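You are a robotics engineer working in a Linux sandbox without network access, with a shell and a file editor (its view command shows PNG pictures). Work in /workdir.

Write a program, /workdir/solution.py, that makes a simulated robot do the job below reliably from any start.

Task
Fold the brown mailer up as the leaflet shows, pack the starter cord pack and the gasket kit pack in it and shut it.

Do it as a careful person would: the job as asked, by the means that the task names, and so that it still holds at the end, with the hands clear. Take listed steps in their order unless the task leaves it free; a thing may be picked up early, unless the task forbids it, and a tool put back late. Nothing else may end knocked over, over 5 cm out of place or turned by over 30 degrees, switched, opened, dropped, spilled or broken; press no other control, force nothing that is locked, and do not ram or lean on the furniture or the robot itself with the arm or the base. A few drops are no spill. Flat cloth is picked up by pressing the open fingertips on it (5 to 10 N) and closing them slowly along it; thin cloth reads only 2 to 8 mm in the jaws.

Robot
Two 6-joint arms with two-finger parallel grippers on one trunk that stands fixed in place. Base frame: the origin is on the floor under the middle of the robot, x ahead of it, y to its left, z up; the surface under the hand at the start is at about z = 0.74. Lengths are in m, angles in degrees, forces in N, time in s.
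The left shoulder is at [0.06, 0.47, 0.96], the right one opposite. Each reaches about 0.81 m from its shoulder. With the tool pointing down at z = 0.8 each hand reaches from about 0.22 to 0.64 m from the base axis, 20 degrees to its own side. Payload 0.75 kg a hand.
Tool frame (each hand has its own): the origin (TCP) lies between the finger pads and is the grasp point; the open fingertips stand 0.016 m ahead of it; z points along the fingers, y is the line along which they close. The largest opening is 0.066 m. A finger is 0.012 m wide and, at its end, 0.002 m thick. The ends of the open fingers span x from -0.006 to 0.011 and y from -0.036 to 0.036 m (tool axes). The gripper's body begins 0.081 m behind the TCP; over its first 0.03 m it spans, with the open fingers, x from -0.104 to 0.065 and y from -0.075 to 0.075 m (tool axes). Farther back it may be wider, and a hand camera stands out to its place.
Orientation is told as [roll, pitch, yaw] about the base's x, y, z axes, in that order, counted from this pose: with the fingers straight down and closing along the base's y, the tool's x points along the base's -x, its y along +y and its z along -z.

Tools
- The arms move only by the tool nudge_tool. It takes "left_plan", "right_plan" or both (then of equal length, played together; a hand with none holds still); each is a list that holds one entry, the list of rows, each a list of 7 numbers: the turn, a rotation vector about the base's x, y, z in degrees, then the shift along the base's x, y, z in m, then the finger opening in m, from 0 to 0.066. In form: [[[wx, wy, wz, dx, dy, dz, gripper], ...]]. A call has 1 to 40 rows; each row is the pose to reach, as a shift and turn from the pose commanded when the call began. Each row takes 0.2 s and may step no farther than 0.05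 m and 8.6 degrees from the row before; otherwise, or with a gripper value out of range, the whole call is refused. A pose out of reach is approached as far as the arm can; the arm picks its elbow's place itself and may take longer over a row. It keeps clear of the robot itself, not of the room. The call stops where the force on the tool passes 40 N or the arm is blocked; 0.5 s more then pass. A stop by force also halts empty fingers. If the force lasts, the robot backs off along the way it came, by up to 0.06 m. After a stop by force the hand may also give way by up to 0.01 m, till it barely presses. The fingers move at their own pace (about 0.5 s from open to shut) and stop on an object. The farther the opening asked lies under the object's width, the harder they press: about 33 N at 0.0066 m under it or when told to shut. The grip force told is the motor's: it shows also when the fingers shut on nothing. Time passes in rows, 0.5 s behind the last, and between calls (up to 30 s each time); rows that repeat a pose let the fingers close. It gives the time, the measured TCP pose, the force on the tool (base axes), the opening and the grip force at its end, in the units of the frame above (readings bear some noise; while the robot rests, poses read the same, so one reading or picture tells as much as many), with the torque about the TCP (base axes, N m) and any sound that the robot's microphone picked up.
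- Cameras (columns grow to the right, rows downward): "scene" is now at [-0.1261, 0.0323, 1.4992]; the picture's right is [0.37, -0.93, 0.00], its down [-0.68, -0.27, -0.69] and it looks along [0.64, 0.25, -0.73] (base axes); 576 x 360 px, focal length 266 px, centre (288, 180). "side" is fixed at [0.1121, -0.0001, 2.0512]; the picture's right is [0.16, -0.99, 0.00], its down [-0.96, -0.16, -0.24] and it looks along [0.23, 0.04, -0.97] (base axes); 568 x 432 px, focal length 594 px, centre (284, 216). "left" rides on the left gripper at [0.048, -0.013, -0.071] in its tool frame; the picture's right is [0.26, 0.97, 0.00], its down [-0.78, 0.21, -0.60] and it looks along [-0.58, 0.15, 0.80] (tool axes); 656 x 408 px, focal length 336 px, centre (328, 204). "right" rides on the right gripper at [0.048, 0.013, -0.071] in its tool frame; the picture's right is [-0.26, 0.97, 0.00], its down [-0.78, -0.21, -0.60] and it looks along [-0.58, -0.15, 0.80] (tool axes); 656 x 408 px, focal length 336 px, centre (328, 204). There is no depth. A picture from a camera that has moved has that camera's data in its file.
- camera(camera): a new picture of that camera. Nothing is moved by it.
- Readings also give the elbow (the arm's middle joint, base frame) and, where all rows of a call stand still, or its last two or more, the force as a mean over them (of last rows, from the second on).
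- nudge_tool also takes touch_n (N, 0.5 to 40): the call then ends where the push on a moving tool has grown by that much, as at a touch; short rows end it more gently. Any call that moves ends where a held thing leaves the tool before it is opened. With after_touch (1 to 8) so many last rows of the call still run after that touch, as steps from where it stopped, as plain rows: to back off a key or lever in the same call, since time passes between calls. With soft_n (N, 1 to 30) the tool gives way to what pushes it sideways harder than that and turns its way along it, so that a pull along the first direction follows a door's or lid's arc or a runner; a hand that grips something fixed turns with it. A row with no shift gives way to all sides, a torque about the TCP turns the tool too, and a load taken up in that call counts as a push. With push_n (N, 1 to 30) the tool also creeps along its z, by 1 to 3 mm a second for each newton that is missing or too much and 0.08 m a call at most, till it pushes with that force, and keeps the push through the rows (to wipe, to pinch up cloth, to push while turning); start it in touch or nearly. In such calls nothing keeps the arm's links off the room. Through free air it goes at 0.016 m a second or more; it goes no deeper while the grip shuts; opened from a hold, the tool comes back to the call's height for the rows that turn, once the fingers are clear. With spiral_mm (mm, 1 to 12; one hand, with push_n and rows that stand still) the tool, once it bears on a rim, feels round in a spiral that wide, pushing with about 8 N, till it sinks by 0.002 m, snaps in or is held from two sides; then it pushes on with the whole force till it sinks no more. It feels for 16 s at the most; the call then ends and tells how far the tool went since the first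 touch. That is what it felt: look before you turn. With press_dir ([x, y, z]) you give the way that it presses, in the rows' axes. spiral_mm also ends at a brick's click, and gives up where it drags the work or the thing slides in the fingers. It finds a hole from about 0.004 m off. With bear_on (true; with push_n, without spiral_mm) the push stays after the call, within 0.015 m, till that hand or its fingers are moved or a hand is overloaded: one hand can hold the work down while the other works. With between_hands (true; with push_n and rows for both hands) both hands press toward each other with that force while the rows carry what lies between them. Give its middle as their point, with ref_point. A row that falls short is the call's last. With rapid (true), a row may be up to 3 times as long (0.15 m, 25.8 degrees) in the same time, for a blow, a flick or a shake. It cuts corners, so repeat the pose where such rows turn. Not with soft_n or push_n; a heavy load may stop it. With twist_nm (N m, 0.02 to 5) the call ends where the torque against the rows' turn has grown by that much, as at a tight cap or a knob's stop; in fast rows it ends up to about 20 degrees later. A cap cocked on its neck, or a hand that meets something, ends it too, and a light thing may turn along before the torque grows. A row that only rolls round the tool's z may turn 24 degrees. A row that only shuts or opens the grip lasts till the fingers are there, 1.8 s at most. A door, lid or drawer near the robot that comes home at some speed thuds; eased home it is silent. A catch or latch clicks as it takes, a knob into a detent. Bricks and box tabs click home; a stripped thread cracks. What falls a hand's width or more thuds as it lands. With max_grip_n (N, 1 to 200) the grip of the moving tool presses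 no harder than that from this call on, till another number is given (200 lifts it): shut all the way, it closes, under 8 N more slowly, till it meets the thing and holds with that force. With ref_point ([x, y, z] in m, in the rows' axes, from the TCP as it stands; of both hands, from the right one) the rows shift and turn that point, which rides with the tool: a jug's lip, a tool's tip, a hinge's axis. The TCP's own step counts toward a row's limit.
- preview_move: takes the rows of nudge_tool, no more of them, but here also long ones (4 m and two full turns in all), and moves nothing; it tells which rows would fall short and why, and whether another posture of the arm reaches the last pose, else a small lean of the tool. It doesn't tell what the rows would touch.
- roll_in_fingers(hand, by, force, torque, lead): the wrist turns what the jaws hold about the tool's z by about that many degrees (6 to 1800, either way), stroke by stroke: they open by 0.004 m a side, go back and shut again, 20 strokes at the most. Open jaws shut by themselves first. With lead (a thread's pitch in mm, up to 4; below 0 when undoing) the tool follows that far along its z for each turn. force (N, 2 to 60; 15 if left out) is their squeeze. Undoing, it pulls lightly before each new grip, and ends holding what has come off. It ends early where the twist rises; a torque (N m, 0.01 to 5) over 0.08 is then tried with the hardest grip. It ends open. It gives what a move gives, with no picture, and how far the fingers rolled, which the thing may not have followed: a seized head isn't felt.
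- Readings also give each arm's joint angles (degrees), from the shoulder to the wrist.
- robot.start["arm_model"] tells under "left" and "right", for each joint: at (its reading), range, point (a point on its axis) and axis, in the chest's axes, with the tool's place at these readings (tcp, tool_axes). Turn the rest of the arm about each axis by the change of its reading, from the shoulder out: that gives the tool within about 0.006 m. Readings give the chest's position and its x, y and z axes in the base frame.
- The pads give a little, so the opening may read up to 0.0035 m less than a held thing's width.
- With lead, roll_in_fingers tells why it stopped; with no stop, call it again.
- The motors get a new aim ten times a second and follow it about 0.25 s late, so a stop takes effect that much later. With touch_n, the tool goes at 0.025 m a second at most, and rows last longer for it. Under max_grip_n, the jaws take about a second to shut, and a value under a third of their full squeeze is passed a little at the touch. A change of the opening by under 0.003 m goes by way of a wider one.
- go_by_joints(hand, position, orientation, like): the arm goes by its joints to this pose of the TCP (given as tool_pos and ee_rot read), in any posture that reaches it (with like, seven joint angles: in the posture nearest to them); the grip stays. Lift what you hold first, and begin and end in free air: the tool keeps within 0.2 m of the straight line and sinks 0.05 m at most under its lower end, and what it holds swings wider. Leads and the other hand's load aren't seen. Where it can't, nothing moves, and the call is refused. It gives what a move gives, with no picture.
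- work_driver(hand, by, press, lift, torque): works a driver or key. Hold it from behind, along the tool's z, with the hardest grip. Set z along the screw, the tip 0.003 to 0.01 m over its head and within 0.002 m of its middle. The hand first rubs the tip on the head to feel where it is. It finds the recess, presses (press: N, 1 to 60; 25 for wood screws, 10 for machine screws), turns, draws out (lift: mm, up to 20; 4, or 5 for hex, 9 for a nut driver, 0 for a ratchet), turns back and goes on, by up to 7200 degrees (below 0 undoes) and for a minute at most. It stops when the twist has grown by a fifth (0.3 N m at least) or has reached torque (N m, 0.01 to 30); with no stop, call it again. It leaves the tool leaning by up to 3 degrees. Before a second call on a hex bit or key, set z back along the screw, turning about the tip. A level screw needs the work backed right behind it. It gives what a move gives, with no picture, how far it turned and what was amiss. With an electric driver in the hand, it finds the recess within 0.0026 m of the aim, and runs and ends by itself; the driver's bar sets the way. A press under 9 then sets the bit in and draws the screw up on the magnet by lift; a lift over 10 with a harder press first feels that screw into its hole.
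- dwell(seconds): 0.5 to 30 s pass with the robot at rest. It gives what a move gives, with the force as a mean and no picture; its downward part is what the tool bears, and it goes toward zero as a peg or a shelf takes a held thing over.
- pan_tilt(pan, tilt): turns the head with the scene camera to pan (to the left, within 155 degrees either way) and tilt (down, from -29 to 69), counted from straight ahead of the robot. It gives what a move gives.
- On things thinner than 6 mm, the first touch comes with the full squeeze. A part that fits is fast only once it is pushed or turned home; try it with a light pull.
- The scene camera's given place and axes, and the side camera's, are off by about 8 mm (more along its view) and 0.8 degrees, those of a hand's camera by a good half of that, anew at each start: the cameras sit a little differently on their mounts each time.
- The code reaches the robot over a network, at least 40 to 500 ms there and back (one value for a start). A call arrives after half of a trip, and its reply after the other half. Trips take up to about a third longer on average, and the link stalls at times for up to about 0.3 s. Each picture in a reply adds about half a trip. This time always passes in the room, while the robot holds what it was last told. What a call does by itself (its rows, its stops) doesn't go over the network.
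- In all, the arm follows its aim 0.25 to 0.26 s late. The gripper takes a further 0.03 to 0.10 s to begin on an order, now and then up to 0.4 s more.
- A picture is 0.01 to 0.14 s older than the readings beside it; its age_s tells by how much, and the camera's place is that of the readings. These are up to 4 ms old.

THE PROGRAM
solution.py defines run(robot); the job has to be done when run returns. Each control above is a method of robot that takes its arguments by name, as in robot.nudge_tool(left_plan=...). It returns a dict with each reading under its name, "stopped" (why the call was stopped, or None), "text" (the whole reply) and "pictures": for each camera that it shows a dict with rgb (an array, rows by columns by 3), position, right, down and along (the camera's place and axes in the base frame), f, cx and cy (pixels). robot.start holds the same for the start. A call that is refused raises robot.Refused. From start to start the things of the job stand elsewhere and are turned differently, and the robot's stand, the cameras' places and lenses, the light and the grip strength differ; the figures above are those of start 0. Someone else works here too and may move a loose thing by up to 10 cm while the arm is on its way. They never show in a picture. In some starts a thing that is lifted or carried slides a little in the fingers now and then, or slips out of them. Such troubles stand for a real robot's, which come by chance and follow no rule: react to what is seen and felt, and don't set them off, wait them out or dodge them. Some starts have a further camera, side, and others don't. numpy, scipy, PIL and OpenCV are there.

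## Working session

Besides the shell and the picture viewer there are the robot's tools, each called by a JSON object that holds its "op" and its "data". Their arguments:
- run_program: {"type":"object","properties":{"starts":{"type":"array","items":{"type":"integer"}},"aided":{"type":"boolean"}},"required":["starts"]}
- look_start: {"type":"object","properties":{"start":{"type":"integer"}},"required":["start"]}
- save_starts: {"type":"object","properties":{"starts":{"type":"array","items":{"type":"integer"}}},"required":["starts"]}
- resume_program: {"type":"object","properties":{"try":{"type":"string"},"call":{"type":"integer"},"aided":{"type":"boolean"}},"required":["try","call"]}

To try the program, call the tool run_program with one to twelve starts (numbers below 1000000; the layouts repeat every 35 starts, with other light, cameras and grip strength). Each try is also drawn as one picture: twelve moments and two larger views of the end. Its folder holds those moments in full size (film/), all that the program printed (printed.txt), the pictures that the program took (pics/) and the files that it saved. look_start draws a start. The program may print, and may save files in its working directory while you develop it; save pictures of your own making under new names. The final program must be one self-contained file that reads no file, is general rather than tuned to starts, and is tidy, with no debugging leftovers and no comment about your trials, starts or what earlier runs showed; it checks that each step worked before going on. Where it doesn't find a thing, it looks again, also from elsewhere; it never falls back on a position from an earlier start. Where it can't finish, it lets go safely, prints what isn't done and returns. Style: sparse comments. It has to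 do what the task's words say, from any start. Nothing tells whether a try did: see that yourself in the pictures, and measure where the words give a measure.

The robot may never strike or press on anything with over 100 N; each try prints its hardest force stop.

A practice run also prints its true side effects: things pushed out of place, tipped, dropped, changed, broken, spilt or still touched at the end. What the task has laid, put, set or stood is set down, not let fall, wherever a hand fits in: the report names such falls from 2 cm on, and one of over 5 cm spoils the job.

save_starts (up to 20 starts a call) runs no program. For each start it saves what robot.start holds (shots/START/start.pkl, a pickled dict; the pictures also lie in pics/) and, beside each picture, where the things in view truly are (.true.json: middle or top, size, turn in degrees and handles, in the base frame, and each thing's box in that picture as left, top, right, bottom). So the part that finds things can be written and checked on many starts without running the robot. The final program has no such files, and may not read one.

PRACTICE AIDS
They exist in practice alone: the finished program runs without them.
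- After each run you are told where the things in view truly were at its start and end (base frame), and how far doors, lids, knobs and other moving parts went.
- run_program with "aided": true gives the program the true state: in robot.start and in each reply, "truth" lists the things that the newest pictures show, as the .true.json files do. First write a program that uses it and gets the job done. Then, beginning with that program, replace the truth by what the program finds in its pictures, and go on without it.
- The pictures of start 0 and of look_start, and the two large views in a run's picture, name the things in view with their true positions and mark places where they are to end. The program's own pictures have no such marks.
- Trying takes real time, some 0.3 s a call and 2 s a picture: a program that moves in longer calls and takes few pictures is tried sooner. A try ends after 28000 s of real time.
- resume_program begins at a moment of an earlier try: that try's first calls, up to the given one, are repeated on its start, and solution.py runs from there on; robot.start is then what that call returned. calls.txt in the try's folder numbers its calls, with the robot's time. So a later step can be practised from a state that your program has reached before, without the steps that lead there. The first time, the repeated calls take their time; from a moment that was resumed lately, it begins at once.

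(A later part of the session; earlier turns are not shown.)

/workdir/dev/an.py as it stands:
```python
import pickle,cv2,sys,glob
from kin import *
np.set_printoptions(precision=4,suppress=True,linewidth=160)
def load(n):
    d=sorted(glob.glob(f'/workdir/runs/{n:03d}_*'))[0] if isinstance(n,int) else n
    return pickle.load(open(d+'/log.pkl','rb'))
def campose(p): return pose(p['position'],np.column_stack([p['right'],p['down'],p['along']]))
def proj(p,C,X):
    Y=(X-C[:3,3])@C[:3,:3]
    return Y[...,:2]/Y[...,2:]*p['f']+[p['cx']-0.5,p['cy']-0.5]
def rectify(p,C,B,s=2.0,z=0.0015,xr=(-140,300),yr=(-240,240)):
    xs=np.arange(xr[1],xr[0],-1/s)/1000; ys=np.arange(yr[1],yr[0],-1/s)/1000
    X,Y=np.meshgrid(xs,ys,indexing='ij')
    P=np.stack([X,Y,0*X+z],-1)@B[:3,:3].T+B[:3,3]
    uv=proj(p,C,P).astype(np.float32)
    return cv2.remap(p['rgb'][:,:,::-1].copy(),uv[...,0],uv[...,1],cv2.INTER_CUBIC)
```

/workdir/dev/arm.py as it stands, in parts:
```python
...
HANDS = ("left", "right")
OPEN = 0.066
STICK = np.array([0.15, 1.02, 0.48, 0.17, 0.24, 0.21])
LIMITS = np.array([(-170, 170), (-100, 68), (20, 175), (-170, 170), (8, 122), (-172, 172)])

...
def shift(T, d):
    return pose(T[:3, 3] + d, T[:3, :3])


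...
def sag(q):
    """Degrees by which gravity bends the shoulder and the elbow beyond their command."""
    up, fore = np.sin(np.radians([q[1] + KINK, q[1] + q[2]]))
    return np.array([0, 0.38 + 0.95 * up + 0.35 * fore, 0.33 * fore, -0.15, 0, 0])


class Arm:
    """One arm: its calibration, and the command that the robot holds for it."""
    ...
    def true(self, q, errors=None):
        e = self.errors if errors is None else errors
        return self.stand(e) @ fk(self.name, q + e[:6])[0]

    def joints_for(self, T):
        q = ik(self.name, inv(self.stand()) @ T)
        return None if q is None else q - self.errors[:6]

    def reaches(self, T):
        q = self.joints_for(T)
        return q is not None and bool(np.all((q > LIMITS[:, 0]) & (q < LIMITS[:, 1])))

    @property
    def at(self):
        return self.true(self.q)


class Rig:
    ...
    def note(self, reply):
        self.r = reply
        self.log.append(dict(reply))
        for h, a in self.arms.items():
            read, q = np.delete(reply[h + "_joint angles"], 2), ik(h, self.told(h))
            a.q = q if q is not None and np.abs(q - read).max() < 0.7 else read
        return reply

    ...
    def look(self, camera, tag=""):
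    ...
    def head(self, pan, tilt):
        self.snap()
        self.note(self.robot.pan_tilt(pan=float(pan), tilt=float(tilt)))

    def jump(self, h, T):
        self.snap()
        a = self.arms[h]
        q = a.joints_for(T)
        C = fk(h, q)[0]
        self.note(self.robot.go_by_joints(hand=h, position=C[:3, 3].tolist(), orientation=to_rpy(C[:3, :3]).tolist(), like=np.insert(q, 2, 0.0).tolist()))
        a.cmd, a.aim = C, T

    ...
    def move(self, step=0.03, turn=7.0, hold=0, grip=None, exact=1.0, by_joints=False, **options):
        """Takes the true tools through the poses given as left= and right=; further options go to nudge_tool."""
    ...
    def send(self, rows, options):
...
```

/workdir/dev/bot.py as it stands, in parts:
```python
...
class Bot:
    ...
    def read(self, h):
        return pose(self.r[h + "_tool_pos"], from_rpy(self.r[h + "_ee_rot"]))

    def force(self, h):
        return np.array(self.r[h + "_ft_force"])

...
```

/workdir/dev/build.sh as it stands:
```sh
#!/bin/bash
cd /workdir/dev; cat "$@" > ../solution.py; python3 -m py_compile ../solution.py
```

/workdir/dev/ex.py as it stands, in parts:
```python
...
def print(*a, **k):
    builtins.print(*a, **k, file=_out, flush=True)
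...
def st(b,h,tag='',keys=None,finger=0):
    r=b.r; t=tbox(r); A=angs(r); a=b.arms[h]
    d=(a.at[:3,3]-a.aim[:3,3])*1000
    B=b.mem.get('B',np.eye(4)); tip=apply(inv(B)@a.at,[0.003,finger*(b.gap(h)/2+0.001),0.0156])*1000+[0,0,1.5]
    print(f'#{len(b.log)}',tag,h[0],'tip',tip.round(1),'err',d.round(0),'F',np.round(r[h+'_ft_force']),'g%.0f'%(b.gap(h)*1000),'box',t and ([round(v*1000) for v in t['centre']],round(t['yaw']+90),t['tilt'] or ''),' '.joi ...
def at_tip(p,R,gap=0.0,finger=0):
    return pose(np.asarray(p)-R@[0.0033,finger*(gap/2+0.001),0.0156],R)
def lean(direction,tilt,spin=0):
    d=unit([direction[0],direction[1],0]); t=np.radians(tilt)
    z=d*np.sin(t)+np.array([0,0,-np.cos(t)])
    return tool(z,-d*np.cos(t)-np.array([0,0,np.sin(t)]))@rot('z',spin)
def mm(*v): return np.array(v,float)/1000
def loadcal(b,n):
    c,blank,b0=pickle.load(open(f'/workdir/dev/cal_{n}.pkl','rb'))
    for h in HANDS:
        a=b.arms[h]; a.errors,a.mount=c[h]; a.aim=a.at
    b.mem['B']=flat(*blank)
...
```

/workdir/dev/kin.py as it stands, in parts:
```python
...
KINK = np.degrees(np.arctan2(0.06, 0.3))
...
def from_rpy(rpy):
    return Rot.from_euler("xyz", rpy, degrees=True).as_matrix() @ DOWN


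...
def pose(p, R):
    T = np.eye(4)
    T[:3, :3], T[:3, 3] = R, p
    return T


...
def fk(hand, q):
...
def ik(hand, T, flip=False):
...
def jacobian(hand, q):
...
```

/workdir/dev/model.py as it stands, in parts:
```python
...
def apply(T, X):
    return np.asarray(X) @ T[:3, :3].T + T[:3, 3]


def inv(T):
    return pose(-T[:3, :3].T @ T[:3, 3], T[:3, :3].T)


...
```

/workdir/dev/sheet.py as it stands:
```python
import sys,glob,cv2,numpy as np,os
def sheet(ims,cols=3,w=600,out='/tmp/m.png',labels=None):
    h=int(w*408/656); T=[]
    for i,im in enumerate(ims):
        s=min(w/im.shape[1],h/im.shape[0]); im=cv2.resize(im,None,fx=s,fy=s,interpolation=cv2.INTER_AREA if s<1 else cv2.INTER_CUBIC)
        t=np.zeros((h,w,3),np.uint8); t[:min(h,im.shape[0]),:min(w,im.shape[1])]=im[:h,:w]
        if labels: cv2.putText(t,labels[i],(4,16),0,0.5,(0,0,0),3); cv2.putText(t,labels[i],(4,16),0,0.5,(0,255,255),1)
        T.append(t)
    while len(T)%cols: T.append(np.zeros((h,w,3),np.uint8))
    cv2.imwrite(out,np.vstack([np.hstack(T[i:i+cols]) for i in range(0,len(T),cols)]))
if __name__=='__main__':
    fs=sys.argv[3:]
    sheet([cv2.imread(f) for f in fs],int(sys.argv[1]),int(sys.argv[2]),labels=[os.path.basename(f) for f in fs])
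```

```bash
cd /workdir/runs/010_start4 && cat out.txt; ls pics; cd /workdir/dev; python3 sheet.py 2 600 ../runs/010_start4/pics/*left.png
```

```text
[ 0.30536753 -0.02308792  0.7415    ]
#4 above r tip [25.2  9.1 23.8] err [-0. -1.  9.] F [-5. -9.  4.] g0 box ([304, -21, 741], 2, '')  
STOP stopped in row 1 (right hand): the force on the tool changed by as much as was asked; the commanded pose now l
#5 touch r tip [25.2  9.2  2.9] err [0. 0. 0.] F [-2. -1.  1.] g0 box ([305, -21, 741], 2, '')  
#6 hold r tip [30.5 18.9  2.9] err [0. 0. 0.] F [ -8. -11.  16.] g0 box ([307, -17, 741], 2, '')  
#8 above l tip [ 86.1 150.4  22.3] err [ 3. -1. 11.] F [-5.  3.  4.] g66 box ([309, -12, 741], 2, '')  
STOP stopped in row 1 (left hand): the force on the tool changed by as much as was asked; the commanded pose now li
#9 touch l tip [ 84.  151.2   1. ] err [0. 0. 0.] F [-2.  2.  2.] g66 box ([310, -12, 741], 2, '')  
z0 0.8343919785214191
#10 slid l tip [ 93.2 145.7   2.9] err [0. 0. 0.] F [-10.  18.   6.] g66 box ([313, -12, 741], 0, '') bearL=2 
#12 arc5 l tip [ 94.8 144.5   5.5] err [12.  7.  1.] F [ 7. 17. -6.] g66 box ([313, -12, 741], -1, '') bearL=4 
#13 arc10 l tip [ 95.  143.3  10.8] err [12.  6.  2.] F [ 8. 16. -6.] g66 box ([313, -13, 741], -1, '') bearL=10 
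STOP stopped in row 3 (right hand): the force on the tool passed its limit at 40 N (the readings are from after the
#14 arc20 l tip [ 96.9 135.   26.4] err [0. 0. 0.] F [ 3. -3.  2.] g66 box ([313, -16, 741], -2, '') bearL=7 
#15 arc30 l tip [ 82.5 134.3  28.9] err [0. 2. 4.] F [ 3. -2. -7.] g66 box ([313, -16, 741], -2, '') bearL=7 
#17 off l tip [ 84.  160.9  39.2] err [1. 1. 4.] F [ 9. -6. -7.] g66 box ([313, -16, 741], -2, '') bearL=7 
000_left.json
000_left.png
000_right.json
000_right.png
000_scene.json
000_scene.png
000_side.json
000_side.png
002_side.json
002_side.png
013_left.json
013_left.png
020_left.json
020_left.png
022_left.json
022_left.png
023_side.json
023_side.png
```

View /tmp/m.png

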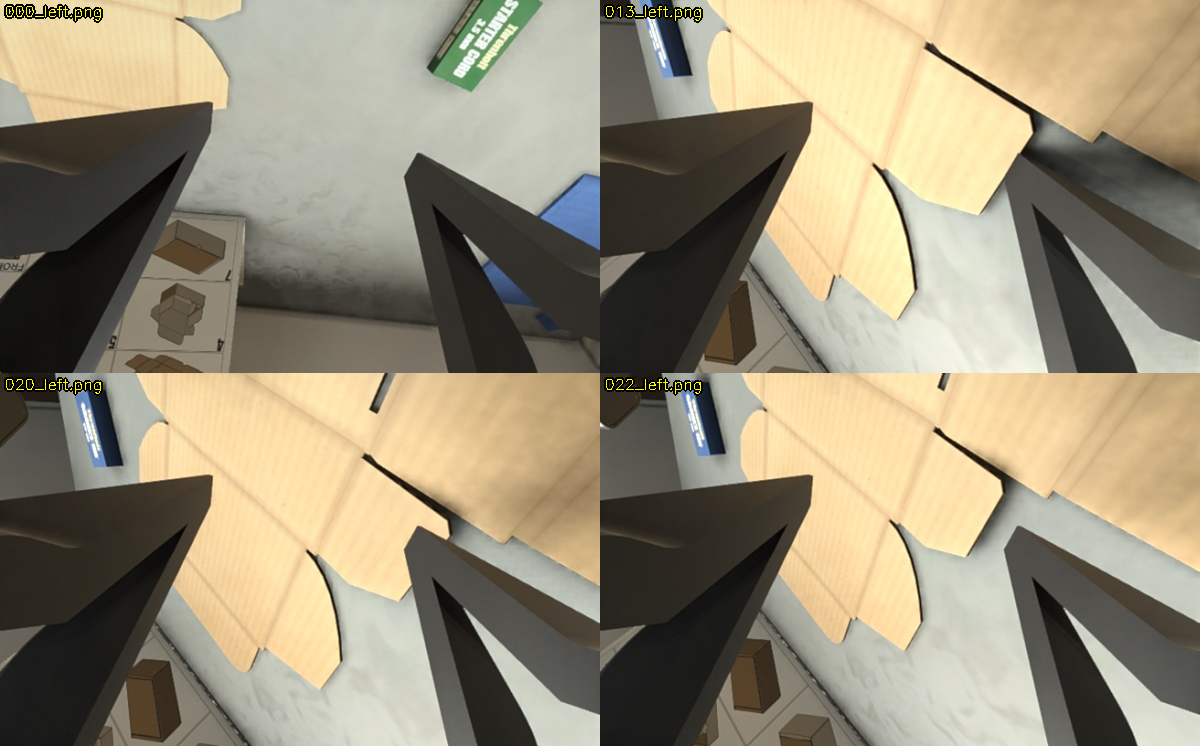

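```bash
cd /workdir/dev && cat > t11.py <<'E'
from an import *
for f in ('model.py','see.py','arm.py'): exec(open(f).read())
for d in ['../runs/009_start4','../runs/009_start2']:
    L=[e for e in pickle.load(open(d+'/lite.pkl','rb'))]
    for h in HANDS:
        A=[];
        for a,e in zip(L,L[1:]):
            if np.allclose(a['cmd'][h],e['cmd'][h]): continue
            q=ik(h,pose(e[h+'_tool_pos'],from_rpy(e[h+'_ee_rot']))); qc=ik(h,e['cmd'][h]); q0=ik(h,pose(a[h+'_tool_pos'],from_rpy(a[h+'_ee_rot'])))
            tau=jacobian(h,q).T@np.r_[e[h+'_ft_force'],e[h+'_ft_torque']]
            A.append((q,qc,q0,tau))
        q,qc,q0,tau=map(np.array,zip(*A))
        print(d,h,len(q))
        for j in range(6):
            up,fore,hand=np.sin(np.radians(q[:,1]+KINK)),np.sin(np.radians(q[:,1]+q[:,2])),0
            g=np.array([jacobian(h,v)[2,j] for v in q])
            X=np.column_stack([np.radians(q[:,j]-qc[:,j]),np.ones(len(q)),g]+([up,fore] if j==1 else [fore] if j==2 else []))
            c,*_=np.linalg.lstsq(X,tau[:,j],rcond=None)
            mv=abs(q-q0)[:,j]>0.6; s=np.sign(q-q0)[:,j]
            print('  j',j,'coef',c.round(2),'res',np.std(tau[:,j]-X@c).round(3),'tau+',np.median(tau[mv&(s>0),j]).round(2),'tau-',np.median(tau[mv&(s<0),j]).round(2),'sd',np.std(tau[mv&(s>0),j]).round(2))
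E
python3 t11.py; python3 - <<'E'
import pickle
L=pickle.load(open('/workdir/runs/010_start4/lite.pkl','rb'))
print(L[3]['text'][:1500]); print(L[5]['text'][:1500])
E
```

```text
../runs/009_start4 left 45
  j 0 coef [40.76  0.1   0.  ] res 0.784 tau+ -0.33 tau- 0.09 sd 0.66
  j 1 coef [  8.46  -4.48 -13.65  -0.87  -0.95] res 1.061 tau+ 0.79 tau- 0.24 sd 1.29
  j 2 coef [299.9    0.78   2.85  -1.73] res 1.507 tau+ -3.07 tau- 3.99 sd 0.79
  j 3 coef [-25.91   0.03  -1.81] res 0.316 tau+ 0.37 tau- -0.07 sd 0.26
  j 4 coef [-162.81   -0.1     1.07] res 1.719 tau+ 1.98 tau- -1.69 sd 1.96
  j 5 coef [ 0.25 -0.    0.  ] res 0.045 tau+ -0.03 tau- 0.01 sd 0.04
../runs/009_start4 right 46
  j 0 coef [143.47   0.06   0.  ] res 0.985 tau+ -0.42 tau- 0.91 sd 0.56
  j 1 coef [ 8.36 -2.72 -6.21 -0.55  1.24] res 0.938 tau+ 0.87 tau- 0.19 sd 0.58
  j 2 coef [307.77  -4.36   6.54   5.2 ] res 1.481 tau+ -3.27 tau- 3.52 sd 0.48
  j 3 coef [-16.75   0.03  -2.83] res 0.398 tau+ -0.2 tau- -0.05 sd 0.52
  j 4 coef [-105.76   -0.05   -2.74] res 1.931 tau+ 1.62 tau- -1.8 sd 1.6
  j 5 coef [0.17 0.01 0.  ] res 0.04 tau+ 0.01 tau- 0.0 sd 0.04
../runs/009_start2 left 45
  j 0 coef [37.03  0.14  0.  ] res 0.708 tau+ -0.15 tau- 0.2 sd 0.64
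  j 1 coef [ 1.94 -2.99 -3.69 -0.18  2.05] res 1.006 tau+ 0.73 tau- 0.16 sd 1.12
  j 2 coef [330.65   2.46   7.51  -2.6 ] res 1.352 tau+ -3.51 tau- 3.96 sd 0.75
  j 3 coef [-11.87   0.11  -3.7 ] res 0.316 tau+ 0.13 tau- -0.06 sd 0.5
  j 4 coef [-193.98    0.17   -0.76] res 1.625 tau+ 2.17 tau- -1.91 sd 1.86
  j 5 coef [ 1.09 -0.01 -0.  ] res 0.034 tau+ -0.01 tau- -0.02 sd 0.04
../runs/009_start2 right 46
  j 0 coef [114.46  -0.1    0.  ] res 0.692 tau+ -0.64 tau- 0.26 sd 0.64
  j 1 coef [27.47 -2.39 -0.58  0.61  1.9 ] res 0.906 tau+ 0.54 tau- 0.27 sd 0.88
  j 2 coef [349.98   1.09   2.07  -2.83] res 1.032 tau+ -2.95 tau- 3.16 sd 0.74
  j 3 coef [16.59  0.08 -0.94] res 0.304 tau+ 0.12 tau- -0.02 sd 0.4
  j 4 coef [-170.44   -0.21   -1.62] res 1.427 tau+ 1.63 tau- -1.59 sd 1.6
  j 5 coef [ 2.11 -0.   -0.  ] res 0.042 tau+ -0.01 tau- 0.02 sd 0.04
time: 5.1
left_tool_pos: [0.3781, 0.1787, 1.0023]
left_ee_rot: [0.5, 0.5, 0.0]
left_ft_force: [-0.5, 1.4, -0.1]
left_ft_torque: [0.11, 0.05, 0.0]
left_finger_gap: 0.0661
left_grasp_force: 0.0
left_joint angles: [42.4, 15.1, 0.0, 81.1, 0.1, 84.6, 42.4]
left_elbow: [0.161, 0.3792, 1.2354]
right_tool_pos: [0.3349, -0.0192, 0.7853]
right_ee_rot: [33.1, 3.7, -18.0]
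right_ft_force: [-4.8, -8.9, 4.3]
right_ft_torque: [-0.02, 0.2, 0.1]
right_finger_gap: 0.0002
right_grasp_force: 22.9
right_joint angles: [53.8, 35.1, 0.0, 101.8, 47.3, 17.6, 30.5]
right_elbow: [0.1932, -0.2917, 1.1699]
right joints allow a turn about the tool's z of: [140.0, -200.0]
chest position: [-0.0, 0.0001, 0.9601]
chest axes: [[1.0, 0.0, 0.0], [0.0, 1.0, 0.0], [0.0, 0.0, 1.0]]
head pan, tilt: [0.1, 55.0]
time: 8.9
left_tool_pos: [0.3782, 0.1787, 1.0023]
left_ee_rot: [0.4, 0.5, 0.0]
left_ft_force: [0.0, 0.2, 0.3]
left_mean force: [-0.2, -0.05, 0.06]
left_ft_torque: [0.09, 0.07, -0.01]
left_finger_gap: 0.0661
left_grasp_force: 0.0
left_joint angles: [42.4, 15.1, 0.0, 81.1, 0.1, 84.6, 42.4]
left_elbow: [0.161, 0.3792, 1.2354]
right_tool_pos: [0.3403, -0.0103, 0.7638]
right_ee_rot: [35.6, 3.1, -18.0]
right_ft_force: [-7.6, -10.9, 16.1]
right_mean force: [-5.94, -7.7, 8.27]
right_still pressing with: 18
right_ft_torque: [0.04, 0.28, 0.23]
right_finger_gap: 0.0002
right_grasp_force: 22.8
right_joint angles: [53.9, 39.1, 0.0, 100.7, 63.7, 14.5, 13.7]
right_elbow: [0.2013, -0.2796, 1.1535]
right joints allow a turn about the tool's z of: [160.0, -190.0]
chest position: [-0.0002, 0.0, 0.9601]
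chest axes: [[1.0, 0.0, 0.0002], [0.0, 1.0, 0.0001], [-0.0002, -0.0001, 1.0]]
head pan, tilt: [0.1, 55.0]
```

```bash
cd /workdir/dev && cat > t11.py <<'E'
from an import *
for f in ('model.py','see.py','arm.py'): exec(open(f).read())
A=[]
for d in ['../runs/009_start4','../runs/009_start2']:
    L=[e for e in pickle.load(open(d+'/lite.pkl','rb'))]
    for h in HANDS:
        for a,e in zip(L,L[1:]):
            if np.allclose(a['cmd'][h],e['cmd'][h]): continue
            q=ik(h,pose(e[h+'_tool_pos'],from_rpy(e[h+'_ee_rot']))); qc=ik(h,e['cmd'][h]); q0=ik(h,pose(a[h+'_tool_pos'],from_rpy(a[h+'_ee_rot'])))
            A.append((h,q,qc,q0,np.r_[e[h+'_ft_force'],e[h+'_ft_torque']],jacobian(h,q)))
def test(name,G,rows=slice(0,3)):
    for feat in ('err','sign'):
        X=[];Y=[]
        for h,q,qc,q0,W,J in A:
            x=np.radians(q-qc-sag(q)) if feat=='err' else -np.sign(q-q0)
            if feat=='sign' and abs(q-q0)[1:3].min()<0.4: continue
            X.append((G(J)*x)[rows]); Y.append(W[rows])
        X=np.vstack(X);Y=np.concatenate(Y); c=np.linalg.lstsq(X,Y,rcond=None)[0]
        print(name,feat,c.round(1),'res',np.std(Y-X@c).round(3),'of',np.std(Y).round(2))
test('full',lambda J:np.linalg.inv(J).T)
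test('lin',lambda J:np.linalg.pinv(J[:3]).T)
test('3',lambda J:np.hstack([np.linalg.inv(J[:3,:3]).T,np.zeros((3,3))]))
for lam in (0.01,0.03,0.1):
    test(f'damp{lam}',lambda J:np.linalg.solve(J@J.T+lam**2*np.eye(6),J))
for lam in (0.5,1,2,5):
    test(f'dampM{lam}',lambda J:np.linalg.solve(J@J.T+np.diag([0,0,0,1,1,1])*lam**2,J))
test('fullM',lambda J:np.linalg.inv(J).T,slice(3,6))
test('angM',lambda J:np.vstack([np.zeros((3,6)),np.linalg.pinv(J[3:]).T]),slice(3,6))
test('wristM',lambda J:np.vstack([np.zeros((3,6)),np.hstack([np.zeros((3,3)),np.linalg.inv(J[3:,3:]).T])]),slice(3,6))
E
python3 t11.py
```

```text
full err [ 69.8 107.3 124.1   5.6   1.6 -11. ] res 2.437 of 6.56
full sign [ 0.2  1.8  1.5 -0.1  0.1  0. ] res 1.14 of 7.07
lin err [147.4  88.5 435.4 254.5 106.8  -0. ] res 3.241 of 6.56
lin sign [ 0.5  1.1  4.3  0.6 -0.3  0. ] res 2.65 of 7.07
3 err [ 86.6  65.7 207.    0.    0.    0. ] res 3.495 of 6.56
3 sign [0.3 0.7 2.6 0.  0.  0. ] res 2.763 of 7.07
damp0.01 err [ 69.8 107.6 125.    5.5   2.1 -10.9] res 2.431 of 6.56
damp0.01 sign [ 0.2  1.8  1.5 -0.1  0.1  0. ] res 1.138 of 7.07
damp0.03 err [ 69.8 110.  131.8   4.8   6.1 -10.2] res 2.391 of 6.56
damp0.03 sign [ 0.2  1.8  1.5 -0.1  0.2  0. ] res 1.122 of 7.07
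damp0.1 err [ 73.  132.5 199.8  -1.1  39.4  -6. ] res 2.281 of 6.56
damp0.1 sign [0.2 2.2 2.2 0.  0.3 0.1] res 1.268 of 7.07
dampM0.5 err [ 79.5 116.4 199.1   1.6  97.7 -23.2] res 2.369 of 6.56
dampM0.5 sign [0.2 1.8 2.3 0.1 0.4 0.1] res 1.35 of 7.07
dampM1 err [110.3 110.7 319.  103.1 167.8 -30.4] res 2.646 of 6.56
dampM1 sign [0.3 1.5 3.4 0.3 0.3 0.2] res 1.959 of 7.07
dampM2 err [143.6  97.3 403.8 183.9 142.  -75. ] res 3.015 of 6.56
dampM2 sign [ 0.4  1.2  4.   0.4 -0.1  0.2] res 2.413 of 7.07
dampM5 err [ 156.2   90.4  430.9  228.1  114.5 -503.8] res 3.199 of 6.56
dampM5 sign [ 0.4  1.1  4.2  0.5 -0.2  0.7] res 2.607 of 7.07
fullM err [ 7.4  1.7 -2.1  3.9 29.9 -1.1] res 0.101 of 0.16
fullM sign [ 0.  -0.   0.1  0.   0.2  0. ] res 0.088 of 0.17
angM err [  1.8   2.  -19.1   9.7  71.2   3.5] res 0.106 of 0.16
angM sign [ 0.  -0.  -0.3  0.   0.4  0. ] res 0.103 of 0.17
wristM err [ 0.  -0.   0.   5.  40.2 -0.4] res 0.098 of 0.16
wristM sign [ 0.  -0.  -0.   0.   0.2  0. ] res 0.088 of 0.17
```

```bash
cd /workdir/dev && cat > t12.py <<'E'
from an import *
for f in ('model.py','see.py','arm.py'): exec(open(f).read())
for n in (4,5,6,7,8,10):
    d=sorted(glob.glob(f'../runs/{n:03d}_*'))[0]
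    try: L=pickle.load(open(d+'/lite.pkl','rb'))
    except: L=pickle.load(open(d+'/log.pkl','rb'))
    for i,(a,e) in enumerate(zip(L,L[1:])):
        for h in HANDS:
            cm=lambda e: e['cmd'][h] if 'cmd' in e else pickle.loads(e['state'])[0][h]['cmd']
            T=pose(e[h+'_tool_pos'],from_rpy(e[h+'_ee_rot']))
            if np.allclose(cm(a),cm(e)) or np.allclose(cm(e),T): continue
            q=ik(h,T); qc=ik(h,cm(e))
            if q is None or qc is None: continue
            J=jacobian(h,q); F=np.array(e[h+'_ft_force']); M=np.array(e[h+'_ft_torque'])
            Jw=J.copy(); Jw[:3]+=np.cross(J[3:].T,-0.2*T[:3,2]).T
            dq=q-qc-sag(q)
            if np.abs(dq/STICK)[:3].max()>1.8: print(n,i+2,h[0],'dq',dq.round(2),'tauTCP',(J.T@np.r_[F,M]).round(1),'tauW',(Jw.T@np.r_[F,0,0,0])[:3].round(1),'F',F,'M',M)
E
python3 t12.py | cut -c1-220 | head -50
```

```text
4 2 r dq [ 0.4   0.77 -0.47  0.08  0.22  0.4 ] tauTCP [ 0.1 -0.1 -2.9  0.1 -1.6  0.1] tauW [ 0.1  1.5 -1.3] F [8.5 1.3 3.9] M [ 0.03  0.13 -0.06]
4 10 l dq [ 0.42  1.32 -0.44 -0.23 -0.77  0.22] tauTCP [-0.9  0.2 -3.8  0.3 -3.1  0. ] tauW [ 0.4  3.  -1. ] F [  7.6 -12.7  -1.9] M [-0.05 -0.21  0.06]
4 16 l dq [-0.44 -0.19 -0.36  0.05  0.51 -0.6 ] tauTCP [-0.8 -0.9 -2.6  0.2 -1.  -0.1] tauW [-0.4  0.1 -1.6] F [ 5.7 -4.1  0.1] M [ 0.05  0.15 -0.2 ]
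4 18 l dq [ 0.11 -1.17  0.96  0.5  -0.45 -0.37] tauTCP [ 1.4  0.7  3.9 -0.3  2.6 -0. ] tauW [ 0.3 -1.6  1.6] F [-11.5   8.9   0.2] M [-0.11 -0.09  0.05]
4 22 l dq [-0.35 -1.26  0.57  0.68  0.31 -0.58] tauTCP [-0.7 -0.4  3.1 -0.   2.   0.1] tauW [-0.6 -2.4  1.1] F [-11.3  12.2   3.3] M [-0.03  0.06  0.01]
4 24 l dq [-0.32 -1.58  1.25  1.28 -0.58 -0.36] tauTCP [-1.9 -1.5  1.8  0.2  1.5  0.1] tauW [-0.8 -2.6  0.7] F [-10.6  13.    4.4] M [-0.2   0.04 -0.17]
4 26 l dq [ 0.54  0.42  0.24  0.07 -0.24  0.54] tauTCP [ 0.   0.7 -0.8  0.1 -1.4  0. ] tauW [0.1 2.1 0.6] F [ 5.3 -0.8 -2.2] M [-0.1  -0.29  0.04]
4 27 r dq [-0.37 -0.74  0.55 -0.17  0.29 -0.64] tauTCP [ 0.6  0.5  3.1 -0.4  2.2 -0. ] tauW [-0.2 -1.6  1. ] F [-5.4 -7.8 -0.8] M [-0.26  0.16  0.16]
4 39 r dq [ 0.2  -1.29  1.26  0.34 -0.75 -0.58] tauTCP [ 0.6  0.5  3.2 -0.4  2.   0. ] tauW [-0.2 -1.4  1.3] F [-8.9 -8.2  0.3] M [ 0.07 -0.13 -0.08]
4 43 r dq [-0.24 -1.75  1.51  1.32  0.04 -1.04] tauTCP [ 0.1 -0.5  2.5  0.1  1.7  0.1] tauW [ 0.  -2.1  0.8] F [-9.8 -9.2  3.1] M [-0.03  0.13 -0.02]
5 2 r dq [ 0.36  0.79 -0.5   0.08  0.23  0.36] tauTCP [ 0.1 -0.1 -2.9  0.1 -1.6  0.1] tauW [ 0.1  1.5 -1.3] F [8.6 1.3 4. ] M [ 0.01  0.14 -0.06]
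5 23 r dq [ 0.64  0.85  0.39  0.3  -0.54  0.53] tauTCP [-0.1  1.1  1.   0.1 -0.6  0. ] tauW [-0.1  1.7  1.6] F [ 1.3 -0.1 -5.3] M [ 0.13 -0.27 -0.03]
5 24 l dq [-0.04 -1.5   1.24 -0.01 -0.11  0.03] tauTCP [-0.1  0.8  3.8 -0.2  2.5 -0.1] tauW [-0.2 -1.7  1.3] F [-6.3  8.8  1.8] M [ 0.3   0.12 -0.07]
5 26 r dq [-0.33 -1.62  0.99  0.03 -0.56 -0.02] tauTCP [ 0.8 -1.   1.1 -0.6  0.5 -0. ] tauW [ 0.1 -1.   1.1] F [-3.9 -2.2  5.1] M [-0.31  0.02  0.02]
5 33 r dq [ 0.39 -0.65  0.35  0.48 -0.2  -0.12] tauTCP [ 0.   0.5  2.7  0.1  1.  -0. ] tauW [ 0.  -0.5  1.7] F [-6.1 -0.5 -5.3] M [ 0.11 -0.22  0.02]
5 40 l dq [ 0.06 -1.99  0.12 -0.19  0.75  0.53] tauTCP [-0.1 -3.5  1.8 -0.2  2.1 -0. ] tauW [-0.6 -5.5 -0.2] F [-6.2 10.7 12.2] M [ 0.26  0.21 -0.1 ]
5 41 l dq [ 0.04 -2.47  0.03  0.01  0.83  0.39] tauTCP [ 0.8 -5.4  1.2  0.1  2.3 -0.1] tauW [ 0.1 -7.4 -0.8] F [-8.4 11.  16.5] M [ 0.26  0.26 -0.15]
5 42 l dq [-0.01 -2.96 -0.07  0.24  0.98  0.11] tauTCP [ 1.1 -7.5  0.4  0.2  2.3 -0.1] tauW [ 0.2 -9.5 -1.6] F [-9.4 11.9 21.1] M [ 0.24  0.26 -0.17]
5 43 l dq [-0.02 -3.41 -0.26  0.17  0.94  0.24] tauTCP [ 0.5 -9.5  0.   0.2  2.5  0. ] tauW [ -0.3 -11.7  -2.2] F [-9.9 14.6 25.9] M [ 0.26  0.35 -0.13]
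5 45 l dq [-0.07 -4.5  -0.14  1.08  0.54 -0.73] tauTCP [  0.2 -12.1  -4.2   0.5   0.7  -0.1] tauW [ -0.4 -12.3  -4.4] F [-3.9  6.6 26.8] M [ 0.25  0.47 -0.29]
5 47 l dq [-0.02 -5.57 -0.2   0.62  0.58  0.09] tauTCP [  0.5 -12.7  -1.3   0.4   2.4  -0. ] tauW [ -0.5 -14.7  -3.2] F [-10.6  16.1  32.3] M [ 0.28  0.53 -0.22]
5 49 l dq [ 0.42 -3.76 -0.19  1.37 -0.91 -0.35] tauTCP [ 1.6 -6.  -1.6  0.7  0.4  0.1] tauW [ 1.3 -5.9 -1.6] F [-5.9  3.3 13. ] M [-0.33 -0.04  0.16]
5 50 l dq [ 0.74 -3.8  -0.26  1.26  0.02 -0.03] tauTCP [ 2.7 -6.7  0.1  0.9  1.9  0.2] tauW [ 2.1 -8.  -1.2] F [-11.8   8.4  17.6] M [-0.22  0.05  0.21]
5 51 l dq [ 0.94 -3.9  -0.08  1.39  0.18 -0.38] tauTCP [ 3.3 -6.9  0.6  0.8  2.3  0.1] tauW [ 2.4 -8.6 -1.1] F [-13.7   9.8  18.8] M [-0.21  0.06  0.1 ]
5 52 l dq [ 1.05 -3.94  0.08  1.45  0.01 -0.56] tauTCP [ 3.2 -6.6  0.6  0.7  2.3  0. ] tauW [ 2.2 -8.3 -1. ] F [-13.3   9.5  17.9] M [-0.15 -0.03  0.04]
5 53 l dq [ 1.03 -3.94  0.02  1.29  0.14 -0.42] tauTCP [ 3.3 -7.1  0.3  0.8  2.3  0.1] tauW [ 2.3 -8.8 -1.3] F [-13.6   9.3  18.7] M [-0.16  0.01  0.06]
6 2 r dq [ 0.28  0.74 -0.68  0.16  0.29  0.37] tauTCP [-0.  -0.3 -3.7 -0.  -1.9  0. ] tauW [-0.   1.7 -1.8] F [9.9 4.9 3.4] M [-0.12  0.23 -0.02]
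6 5 r dq [-0.36 -1.41  0.63 -0.46  0.95  0.36] tauTCP [ 0.5  0.4  3.3 -0.3  1.8 -0. ] tauW [-0.1 -1.4  1.5] F [-5.8 -7.8  3. ] M [-0.16  0.18  0.12]
6 7 l dq [ 0.5  -0.65 -1.05 -1.19 -0.75  1.24] tauTCP [-0.4 -1.4 -1.8  0.6  0.2 -0. ] tauW [ 0.1 -0.8 -1.2] F [ 3.  -1.3  3.1] M [ 0.18 -0.03  0.02]
6 12 l dq [-1.35 -2.82  0.77 -0.39  0.48  0.12] tauTCP [-1.9 -5.2  3.2 -1.1  1.7 -0. ] tauW [-3.3 -5.4  3. ] F [-8.6 17.8 24.1] M [ 0.55  0.1  -0.18]
6 14 l dq [-0.86 -1.31  0.18  0.55  0.24 -0.71] tauTCP [-1.1 -0.3  0.1  0.1 -0.2 -0.2] tauW [-0.9 -0.2  0.2] F [0.6 3.7 0.9] M [-0.09 -0.19 -0.02]
6 15 l dq [-0.49 -0.23 -0.13 -0.02  0.   -0.21] tauTCP [-1.1  2.1 -0.6  0.4 -1.3 -0. ] tauW [-0.4  2.  -0.7] F [ 4.5 -0.4 -8.6] M [-0.21 -0.01 -0.03]
6 16 l dq [-0.47  0.04 -0.2  -0.05  0.1  -0.44] tauTCP [-1.4  2.1 -1.7  0.8 -1.5  0. ] tauW [-0.2  2.3 -1.5] F [  7.4  -2.5 -10.2] M [-0.24  0.04  0.  ]
6 17 l dq [-0.42  0.15 -0.41 -0.23 -0.   -0.27] tauTCP [-1.2  2.1 -1.1  0.6 -1.4  0. ] tauW [-0.2  2.2 -1. ] F [ 6.  -1.9 -9.2] M [-0.24  0.03  0.01]
6 19 l dq [-0.58  0.74 -0.3   0.04  0.47 -1.09] tauTCP [-1.2  1.4 -1.8  0.6 -1.3 -0.1] tauW [-0.2  1.8 -1.4] F [ 7.3 -2.  -8. ] M [-0.17  0.   -0.17]
6 26 l dq [-0.57 -1.52  0.51  0.12  0.39 -0.45] tauTCP [ 0.1 -1.1  1.9 -0.7  0.7 -0.1] tauW [-0.8 -1.3  1.7] F [-5.   6.1  6.5] M [-0.15  0.   -0.14]
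6 27 l dq [-0.43 -0.08  0.18  0.95  0.52 -1.02] tauTCP [-0.8  1.3 -0.2  0.3 -0.7 -0. ] tauW [-0.4  1.2 -0.3] F [ 2.6  0.2 -5.1] M [-0.22 -0.03 -0.01]
6 30 l dq [ 0.47 -0.22 -0.24  0.61 -0.37  0.06] tauTCP [-1.1  1.9 -1.5  0.8 -1.7  0.1] tauW [ 0.1  2.  -1.4] F [ 6.5 -2.8 -9.2] M [0.19 0.   0.14]
6 31 l dq [-0.3   0.09  0.59  0.97  0.3  -0.8 ] tauTCP [ 0.   2.3  1.9 -0.3 -0.2  0. ] tauW [-0.1  1.6  1.2] F [-0.8  1.1 -5.9] M [-0.07  0.11 -0.04]
6 32 l dq [-0.25 -2.55  0.22 -1.6   0.03  1.93] tauTCP [-0.7 -5.4  4.1 -0.7  0.8  0.3] tauW [-1.7 -7.5  2. ] F [-11.7  16.   28.2] M [1.35 0.52 0.12]
6 38 l dq [-0.65 -1.48  0.89  0.96  0.17 -1.21] tauTCP [ 0.   0.4  2.6 -0.3  0.1  0.1] tauW [-0.4 -0.6  1.6] F [-4.5  5.5  2.3] M [0.01 0.03 0.07]
6 39 l dq [-0.57 -0.22  0.72  0.85  0.18 -1.11] tauTCP [-0.3  2.5  1.2 -0.2 -0.7  0. ] tauW [-0.2  2.   0.7] F [ 0.7  0.1 -6.6] M [ 0.08 -0.04  0.08]
6 40 l dq [-0.56 -0.14  0.61  0.27  0.12 -0.5 ] tauTCP [ 0.1  2.5  1.3 -0.2 -0.5  0.1] tauW [0.2 2.  0.8] F [-0.1 -0.6 -6.7] M [ 0.07 -0.08  0.12]
6 41 l dq [-0.48 -0.08  0.6   0.79  0.05 -0.99] tauTCP [-0.1  1.9  0.1 -0.  -0.7 -0. ] tauW [0.2 2.  0.1] F [ 2.  -2.6 -6.5] M [ 0.12 -0.16  0.1 ]
6 43 l dq [-0.75 -1.94  1.11  1.16 -0.62 -1.59] tauTCP [ 0.1  0.7  3.7 -0.2  1.8 -0. ] tauW [-0.1 -1.1  1.9] F [-6.6  7.6  1.6] M [-0.13 -0.1   0.  ]
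6 44 l dq [-0.42 -2.03  0.44  0.68 -0.31 -1.33] tauTCP [ 0.2 -2.1 -2.   0.1 -0.5 -0.1] tauW [ 0.2 -1.6 -1.5] F [ 1.7 -2.5  4.5] M [ 0.16  0.13 -0.08]
6 45 l dq [-1.25 -2.53  1.6   0.38  0.06 -1.75] tauTCP [-1.3  0.1  4.6 -0.5  2.3  0. ] tauW [-1.5 -2.4  2.1] F [-5.8 12.9  6.6] M [-0.02  0.01  0.  ]
6 46 l dq [-1.02 -2.52  1.44  0.3   0.02 -1.46] tauTCP [-1.5 -0.2  4.6 -0.7  2.5 -0. ] tauW [-1.7 -2.9  1.9] F [-5.5 13.5  7.8] M [ 0.31 -0.05 -0.03]
6 47 l dq [-0.7  -2.35  1.16  0.5  -0.2  -1.42] tauTCP [ 0.1 -1.3  2.6 -0.2  1.8 -0. ] tauW [-0.1 -3.1  0.8] F [-5.8  7.6  8.3] M [ 0.25  0.04 -0.05]
6 48 l dq [-0.66 -2.36  1.26  0.73 -0.62 -1.42] tauTCP [-0.2 -0.6  3.  -0.2  1.7  0. ] tauW [-0.3 -2.3  1.3] F [-5.8  8.6  6.1] M [-0.03 -0.15  0.07]
```

```bash
cd /workdir/dev && cat > t13.py <<'E'
from an import *
for f in ('model.py','see.py','arm.py'): exec(open(f).read())
n=int(sys.argv[1]); d=sorted(glob.glob(f'../runs/{n:03d}_*'))[0]
L=pickle.load(open(d+'/lite.pkl','rb'))
for i,(a,e) in enumerate(zip(L,L[1:])):
    for h in HANDS:
        S=lambda e: pickle.loads(e['state'])[0][h]
        if np.allclose(S(a)['cmd'],S(e)['cmd']) or e['stopped']: continue
        A=Arm(h); A.__dict__.update(S(e)); q=A.q; qc=ik(h,A.cmd); qt=A.joints_for(A.aim)
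        if len(sys.argv)>2 and i+2<int(sys.argv[2]): continue
        print(i+2,h[0],'q',q.round(0),'moved',(q-S(a)['q']).round(1),'q-qt',(q-qt).round(2),'q-qc-sag',(q-qc-sag(q)).round(2))
E
python3 t13.py 10 | sed 's/  */ /g'
```

```text
3 r q [ 54. 29. 102. 37. 23. 41.] moved [ -6.8 12.6 32.8 36.6 -72.7 -19. ] q-qt [ 0.05 -1.68 1.37 0.82 -0.68 -0.84] q-qc-sag [ 0.2 -2.68 0.89 0.65 -0.44 -0.63]
4 r q [ 54. 35. 102. 47. 18. 30.] moved [ 0.1 6. 0.3 10.7 -5.3 -11. ] q-qt [ 0.05 -1.59 1.5 2.07 -1.17 -1.76] q-qc-sag [-0.04 -2.6 1.98 1.9 -0.93 -1.55]
6 r q [ 54. 39. 101. 64. 14. 14.] moved [ 0. 1. -0.6 10.8 -1.6 -11.2] q-qt [-0. 0. -0. 0. -0. -0.] q-qc-sag [ 0. -1.34 -0.21 0.15 0. 0. ]
7 l q [ 30. 25. 113. 79. 40. -29.] moved [-12.1 9.6 32.2 78.7 -45. -71.2] q-qt [-0.37 -1.33 0.32 -0.1 0.24 0.14] q-qc-sag [-0.22 -2.34 -0.17 -0.27 0.48 0.35]
8 l q [ 31. 32. 113. 89. 38. -41.] moved [ 0.3 7.2 -0.1 10.5 -1.7 -12.5] q-qt [-0.11 -1.44 0.48 1.12 -0.14 -0.8 ] q-qc-sag [-0.26 -2.45 0.95 0.95 0.1 -0.59]
10 l q [ 31. 36. 111. 90. 37. -42.] moved [ 0.4 0.5 -2.6 -3.4 -1. 4.1] q-qt [ 0. 0. -0. 0. -0. -0.] q-qc-sag [ 0. -1.27 -0.18 0.15 0. 0. ]
12 l q [ 31. 35. 110. 90. 36. -42.] moved [ 0.1 -0.3 -0.1 -0.1 -0.2 0.2] q-qt [-1.24 0.07 -0.32 0.55 -0.58 -1.54] q-qc-sag [-1.39 1.09 -0.8 0.72 -0.82 -1.75]
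13 l q [ 31. 34. 110. 89. 36. -40.] moved [ 0.1 -0.8 0. -0.7 -0. 1.1] q-qt [-1.19 -0.06 -0.29 0.69 -0.65 -1.49] q-qc-sag [-1.34 0.96 -0.77 0.86 -0.89 -1.7 ]
15 l q [ 33. 32. 111. 85. 37. -34.] moved [ 0.9 -1.1 1. -2.5 0.6 3.3] q-qt [-0.25 -0.76 0.43 -0.49 0.1 0.45] q-qc-sag [-0.4 0.27 -0.05 -0.32 -0.14 0.24]
17 l q [ 30. 28. 115. 84. 39. -37.] moved [-3.4 -3.3 3.9 -0.5 1.8 -2.7] q-qt [-0.21 -0.69 0.34 0.33 -0.04 -0.51] q-qc-sag [-0.06 0.33 -0.14 0.5 -0.28 -0.3 ]
```

```bash
cd /workdir/dev && python3 - <<'E'
import pickle,glob
S=set()
for f in glob.glob('/workdir/runs/*/lite.pkl'):
    for e in pickle.load(open(f,'rb')):
        if e.get('stopped'): S.add(e['stopped'])
        for l in e['text'].split('\n'):
            k=l.split(':')[0]
            if not any(w in k for w in ('tool_pos','ee_rot','ft_','finger_gap','grasp_force','joint angles','elbow','chest','time','head','joints allow','mean force','stopped')): S.add('TXT '+l[:200])
for s in sorted(S): print(s)
E
```

```text
TXT right_still pressing with: 15
TXT right_still pressing with: 18
TXT stops so far: 1, the hardest at 40 N
stopped in row 1 (left hand): the force on the tool changed by as much as was asked; the commanded pose now lies on the row's line, as far along as the tool got
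stopped in row 1 (right hand): the force on the tool changed by as much as was asked; the commanded pose now lies on the row's line, as far along as the tool got
stopped in row 3 (right hand): the force on the tool passed its limit at 40 N (the readings are from after the stop); the commanded pose is now the measured one
```

```bash
cd /workdir/dev && python3 - <<'E'
s=open('arm.py').read()
s=s.replace('LIMITS =','SPRING = np.array([130, 265, 227, 35, 37, 10.4])\nLIMITS =',1)
s=s.replace('''    @property
    def at(self):''','''    def pressing(self, T, force):
        """The aim with which the tool, held up at T, pushes with this force."""
        q = self.joints_for(T)
        return self.true(q + np.degrees(jacobian(self.name, q)[:3].T @ force / SPRING))

    @property
    def at(self):''')
open('arm.py','w').write(s)
E
cat > e6.py <<'E'
def raw(b,h,qc,tag):
    a=b.arms[h]; C=fk(h,qc)[0]; b.send([{h:(C,a.aim)}]*3,{})
    q=a.q; J=jacobian(h,q); F=np.array(b.r.get(h+'_mean force') or b.r[h+'_ft_force']); M=np.array(b.r[h+'_ft_torque'])
    b.mem.setdefault('raw',[]).append((tag,q.copy(),qc.copy(),F,M))
def go(b,robot):
    loadcal(b,4); B=b.mem['B']
    L,Rr=b.arms['left'],b.arms['right']
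    P=lambda x,y,z: apply(B,mm(x,y,z-1.5))
    b.head(0,55); b.look('side')
    Rh=lean([0.2,1],20,180)
    Rr.grip=0
    b.jump('right',at_tip([0.33,-0.30,0.80],Rh))
    b.move(right=at_tip([0.33,-0.30,0.78],Rh)); st(b,'right','above')
    qc=ik('right',Rr.cmd)
    for d in (0,-.4,-.8,-1.2,-1.6,-2,-2.4,-2.8,-2.4,-2,-1.6,-1.2,-.8,-.4,0): raw(b,'right',qc+[0,d,0,0,0,0],'air')
    T=at_tip([0.33,-0.30,0.74],Rh)
    b.move(right=shift(T,[0,0,.01])); st(b,'right','10mm')
    b.move(right=T,step=0.003); st(b,'right','0mm')
    for f in (5,10,15):
        b.move(right=Rr.pressing(T,[0,0,-f]),hold=1); st(b,'right',f'press{f}')
    qc=ik('right',Rr.cmd)
    for j,m in ((0,0.7),(2,0.7),(3,1.0),(4,1.0)):
        for d in (.5,1,0,-.5,-1,0): raw(b,'right',qc+np.eye(6)[j]*d*m,f'j{j}')
    b.move(right=shift(T,[0,0,.05]))
    b.move(right=[at_tip(P(25,-60,60),Rh),at_tip(P(35,10,12),Rh)]); st(b,'right','above')
    T=at_tip(P(35,10,3),Rh)
    b.move(right=[T,Rr.pressing(T,[0,0,-15])],step=0.004); st(b,'right','hold')
    R=lean(B[:3,:3]@[0,-1,0],45)
    T=lambda y,z,f=(0,0,0): L.pressing(at_tip(P(82,y,z),R,OPEN,1),np.array(f))
    b.jump('left',T(152,40))
    b.move(left=T(150,8)); st(b,'left','above',finger=1)
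    b.move(left=[T(150,0),T(150,0,(0,0,-2)),T(141.5,0,(0,0,-2))],step=0.003); st(b,'left','slid',finger=1)
    b.move(left=[T(141.5,0,(0,-5,-1))],step=0.003); st(b,'left','pushed',finger=1)
    c,s=lambda a:np.cos(np.radians(a)),lambda a:np.sin(np.radians(a))
    for a in (5,10,20,30):
        b.move(left=T(90+51.5*c(a),51.5*s(a),(0,-5,1)),step=0.003); st(b,'left',f'arc{a}',finger=1)
    b.move(left=T(160,25)); st(b,'left','off',finger=1)
    b.move(left=[T(150,4),T(125,4)],step=0.01); st(b,'left','under',finger=1)
    for A in (45,70,90,110,140):
        b.move(left=[T(90+38*c(a)+2*s(a),38*s(a)-2*c(a)) for a in np.arange(10,A+1,5)],step=0.01); st(b,'left',f'fold{A}',finger=1)
        b.move(left=[T(90+38*c(a)+2*s(a),38*s(a)-2*c(a)) for a in np.arange(A,9,-10)],step=0.01); st(b,'left',f'back',finger=1)
    b.look('left'); b.look('side')
    b.note(robot.dwell(seconds=10)); st(b,'left')
E
./build.sh kin.py model.py see.py arm.py ex.py e6.py
```

```text
(no output)
```

{"op": "run_program", "data": {"starts": [4], "aided": true}}

```text
start 4: the program ran to its end; ended at 136 s after 74 calls; force stops 0; side effects: mailer is still touched; picture: runs/011_start4/film.png
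truly, at the start (base frame, m): brown mailer middle [0.304, -0.021, 0.741], turned -88.0 degrees; starter cord pack middle [0.364, 0.355, 0.749], turned -8.0 degrees; brown mailer inside top [0.308, -0.021, 0.743], turned -88.0 degrees; gasket kit pack middle [0.498, -0.245, 0.749], turned 27.0 degrees; brown mailer left back ear middle [0.386, 0.097, 0.741], turned to 0.0 degrees (shut 90.0, open 0.0); brown mailer left inner wall middle [0.296, 0.173, 0.741], turned to 0.0 degrees (shut 90.0, open 0.0); brown mailer left wall top middle [0.297, 0.139, 0.741], turned to 0.0 degrees (shut 90.0, open 0.0); brown mailer left outer wall middle [0.299, 0.104, 0.741], turned to -0.0 degrees (shut 90.0, open 0.0); brown mailer left lid wing middle [0.474, 0.091, 0.741], turned to 0.0 degrees (shut 90.0, open 0.0); brown mailer right outer wall middle [0.309, -0.146, 0.741], turned to -0.0 degrees (shut 90.0, open 0.0); brown mailer right front ear middle [0.222, -0.14, 0.741], turned to -0.0 degrees (shut 90.0, open 0.0); brown mailer left front ear middle [0.213, 0.09, 0.741], turned to -0.0 degrees (shut 90.0, open 0.0); brown mailer front wall middle [0.217, -0.025, 0.741], turned to 0.0 degrees (shut 90.0, open 0.0); brown mailer back wall middle [0.392, -0.017, 0.741], turned to -0.0 degrees (shut 90.0, open 0.0); brown mailer right wall top middle [0.311, -0.181, 0.741], turned to 0.0 degrees (shut 90.0, open 0.0); brown mailer right back ear middle [0.396, -0.132, 0.741], turned to 0.0 degrees (shut 90.0, open 0.0)
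truly, at the end (base frame, m): brown mailer middle [0.302, -0.025, 0.741], turned -88.0 degrees; starter cord pack middle [0.364, 0.355, 0.749], turned -8.0 degrees; brown mailer inside top [0.306, -0.025, 0.743], turned -88.0 degrees; gasket kit pack middle [0.498, -0.245, 0.749], turned 27.0 degrees; brown mailer left back ear middle [0.385, 0.078, 0.765], turned to 66.9 degrees (shut 90.0, open 0.0); brown mailer back wall middle [0.39, -0.021, 0.741], turned to 0.0 degrees (shut 90.0, open 0.0); brown mailer left outer wall middle [0.297, 0.1, 0.742], turned to 0.1 degrees (shut 90.0, open 0.0); brown mailer left lid wing middle [0.473, 0.087, 0.742], turned to 0.0 degrees (shut 90.0, open 0.0); brown mailer left wall top middle [0.296, 0.135, 0.742], turned to -0.0 degrees (shut 90.0, open 0.0); brown mailer left inner wall middle [0.295, 0.169, 0.742], turned to -0.0 degrees (shut 90.0, open 0.0); brown mailer front wall middle [0.214, -0.028, 0.742], turned to 0.0 degrees (shut 90.0, open 0.0); brown mailer right back ear middle [0.393, -0.136, 0.742], turned to 0.0 degrees (shut 90.0, open 0.0); brown mailer right outer wall middle [0.307, -0.15, 0.741], turned to 0.0 degrees (shut 90.0, open 0.0); brown mailer lid middle [0.476, -0.018, 0.742], turned to -0.0 degrees (shut 90.0, open 0.0); brown mailer right wall top middle [0.308, -0.184, 0.742], turned to -0.0 degrees (shut 90.0, open 0.0); brown mailer left front ear middle [0.211, 0.087, 0.742], turned to 0.0 degrees (shut 90.0, open 0.0)
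truly, parts that move: brown mailer left back ear turns from 90 (shut) to 0 (open) degrees: 0 at the start, 0 to 129.5 on the way, 66.9 at the end; brown mailer left inner wall turns from 90 (shut) to 0 (open) degrees: 0 at the start, 0 to 0 on the way, -0 at the end; brown mailer left wall top turns from 90 (shut) to 0 (open) degrees: 0 at the start, 0 to 0 on the way, -0 at the end; brown mailer left outer wall turns from 90 (shut) to 0 (open) degrees: -0 at the start, -0 to 0.1 on the way, 0.1 at the end; brown mailer left lid wing turns from 90 (shut) to 0 (open) degrees: 0 at the start, 0 to 0 on the way, 0 at the end; brown mailer right outer wall turns from 90 (shut) to 0 (open) degrees: -0 at the start, -0 to -0 on the way, 0 at the end; brown mailer right front ear turns from 90 (shut) to 0 (open) degrees: -0 at the start, -0 to -0 on the way, 0 at the end; brown mailer left front ear turns from 90 (shut) to 0 (open) degrees: -0 at the start, -0 to -0 on the way, 0 at the end
```

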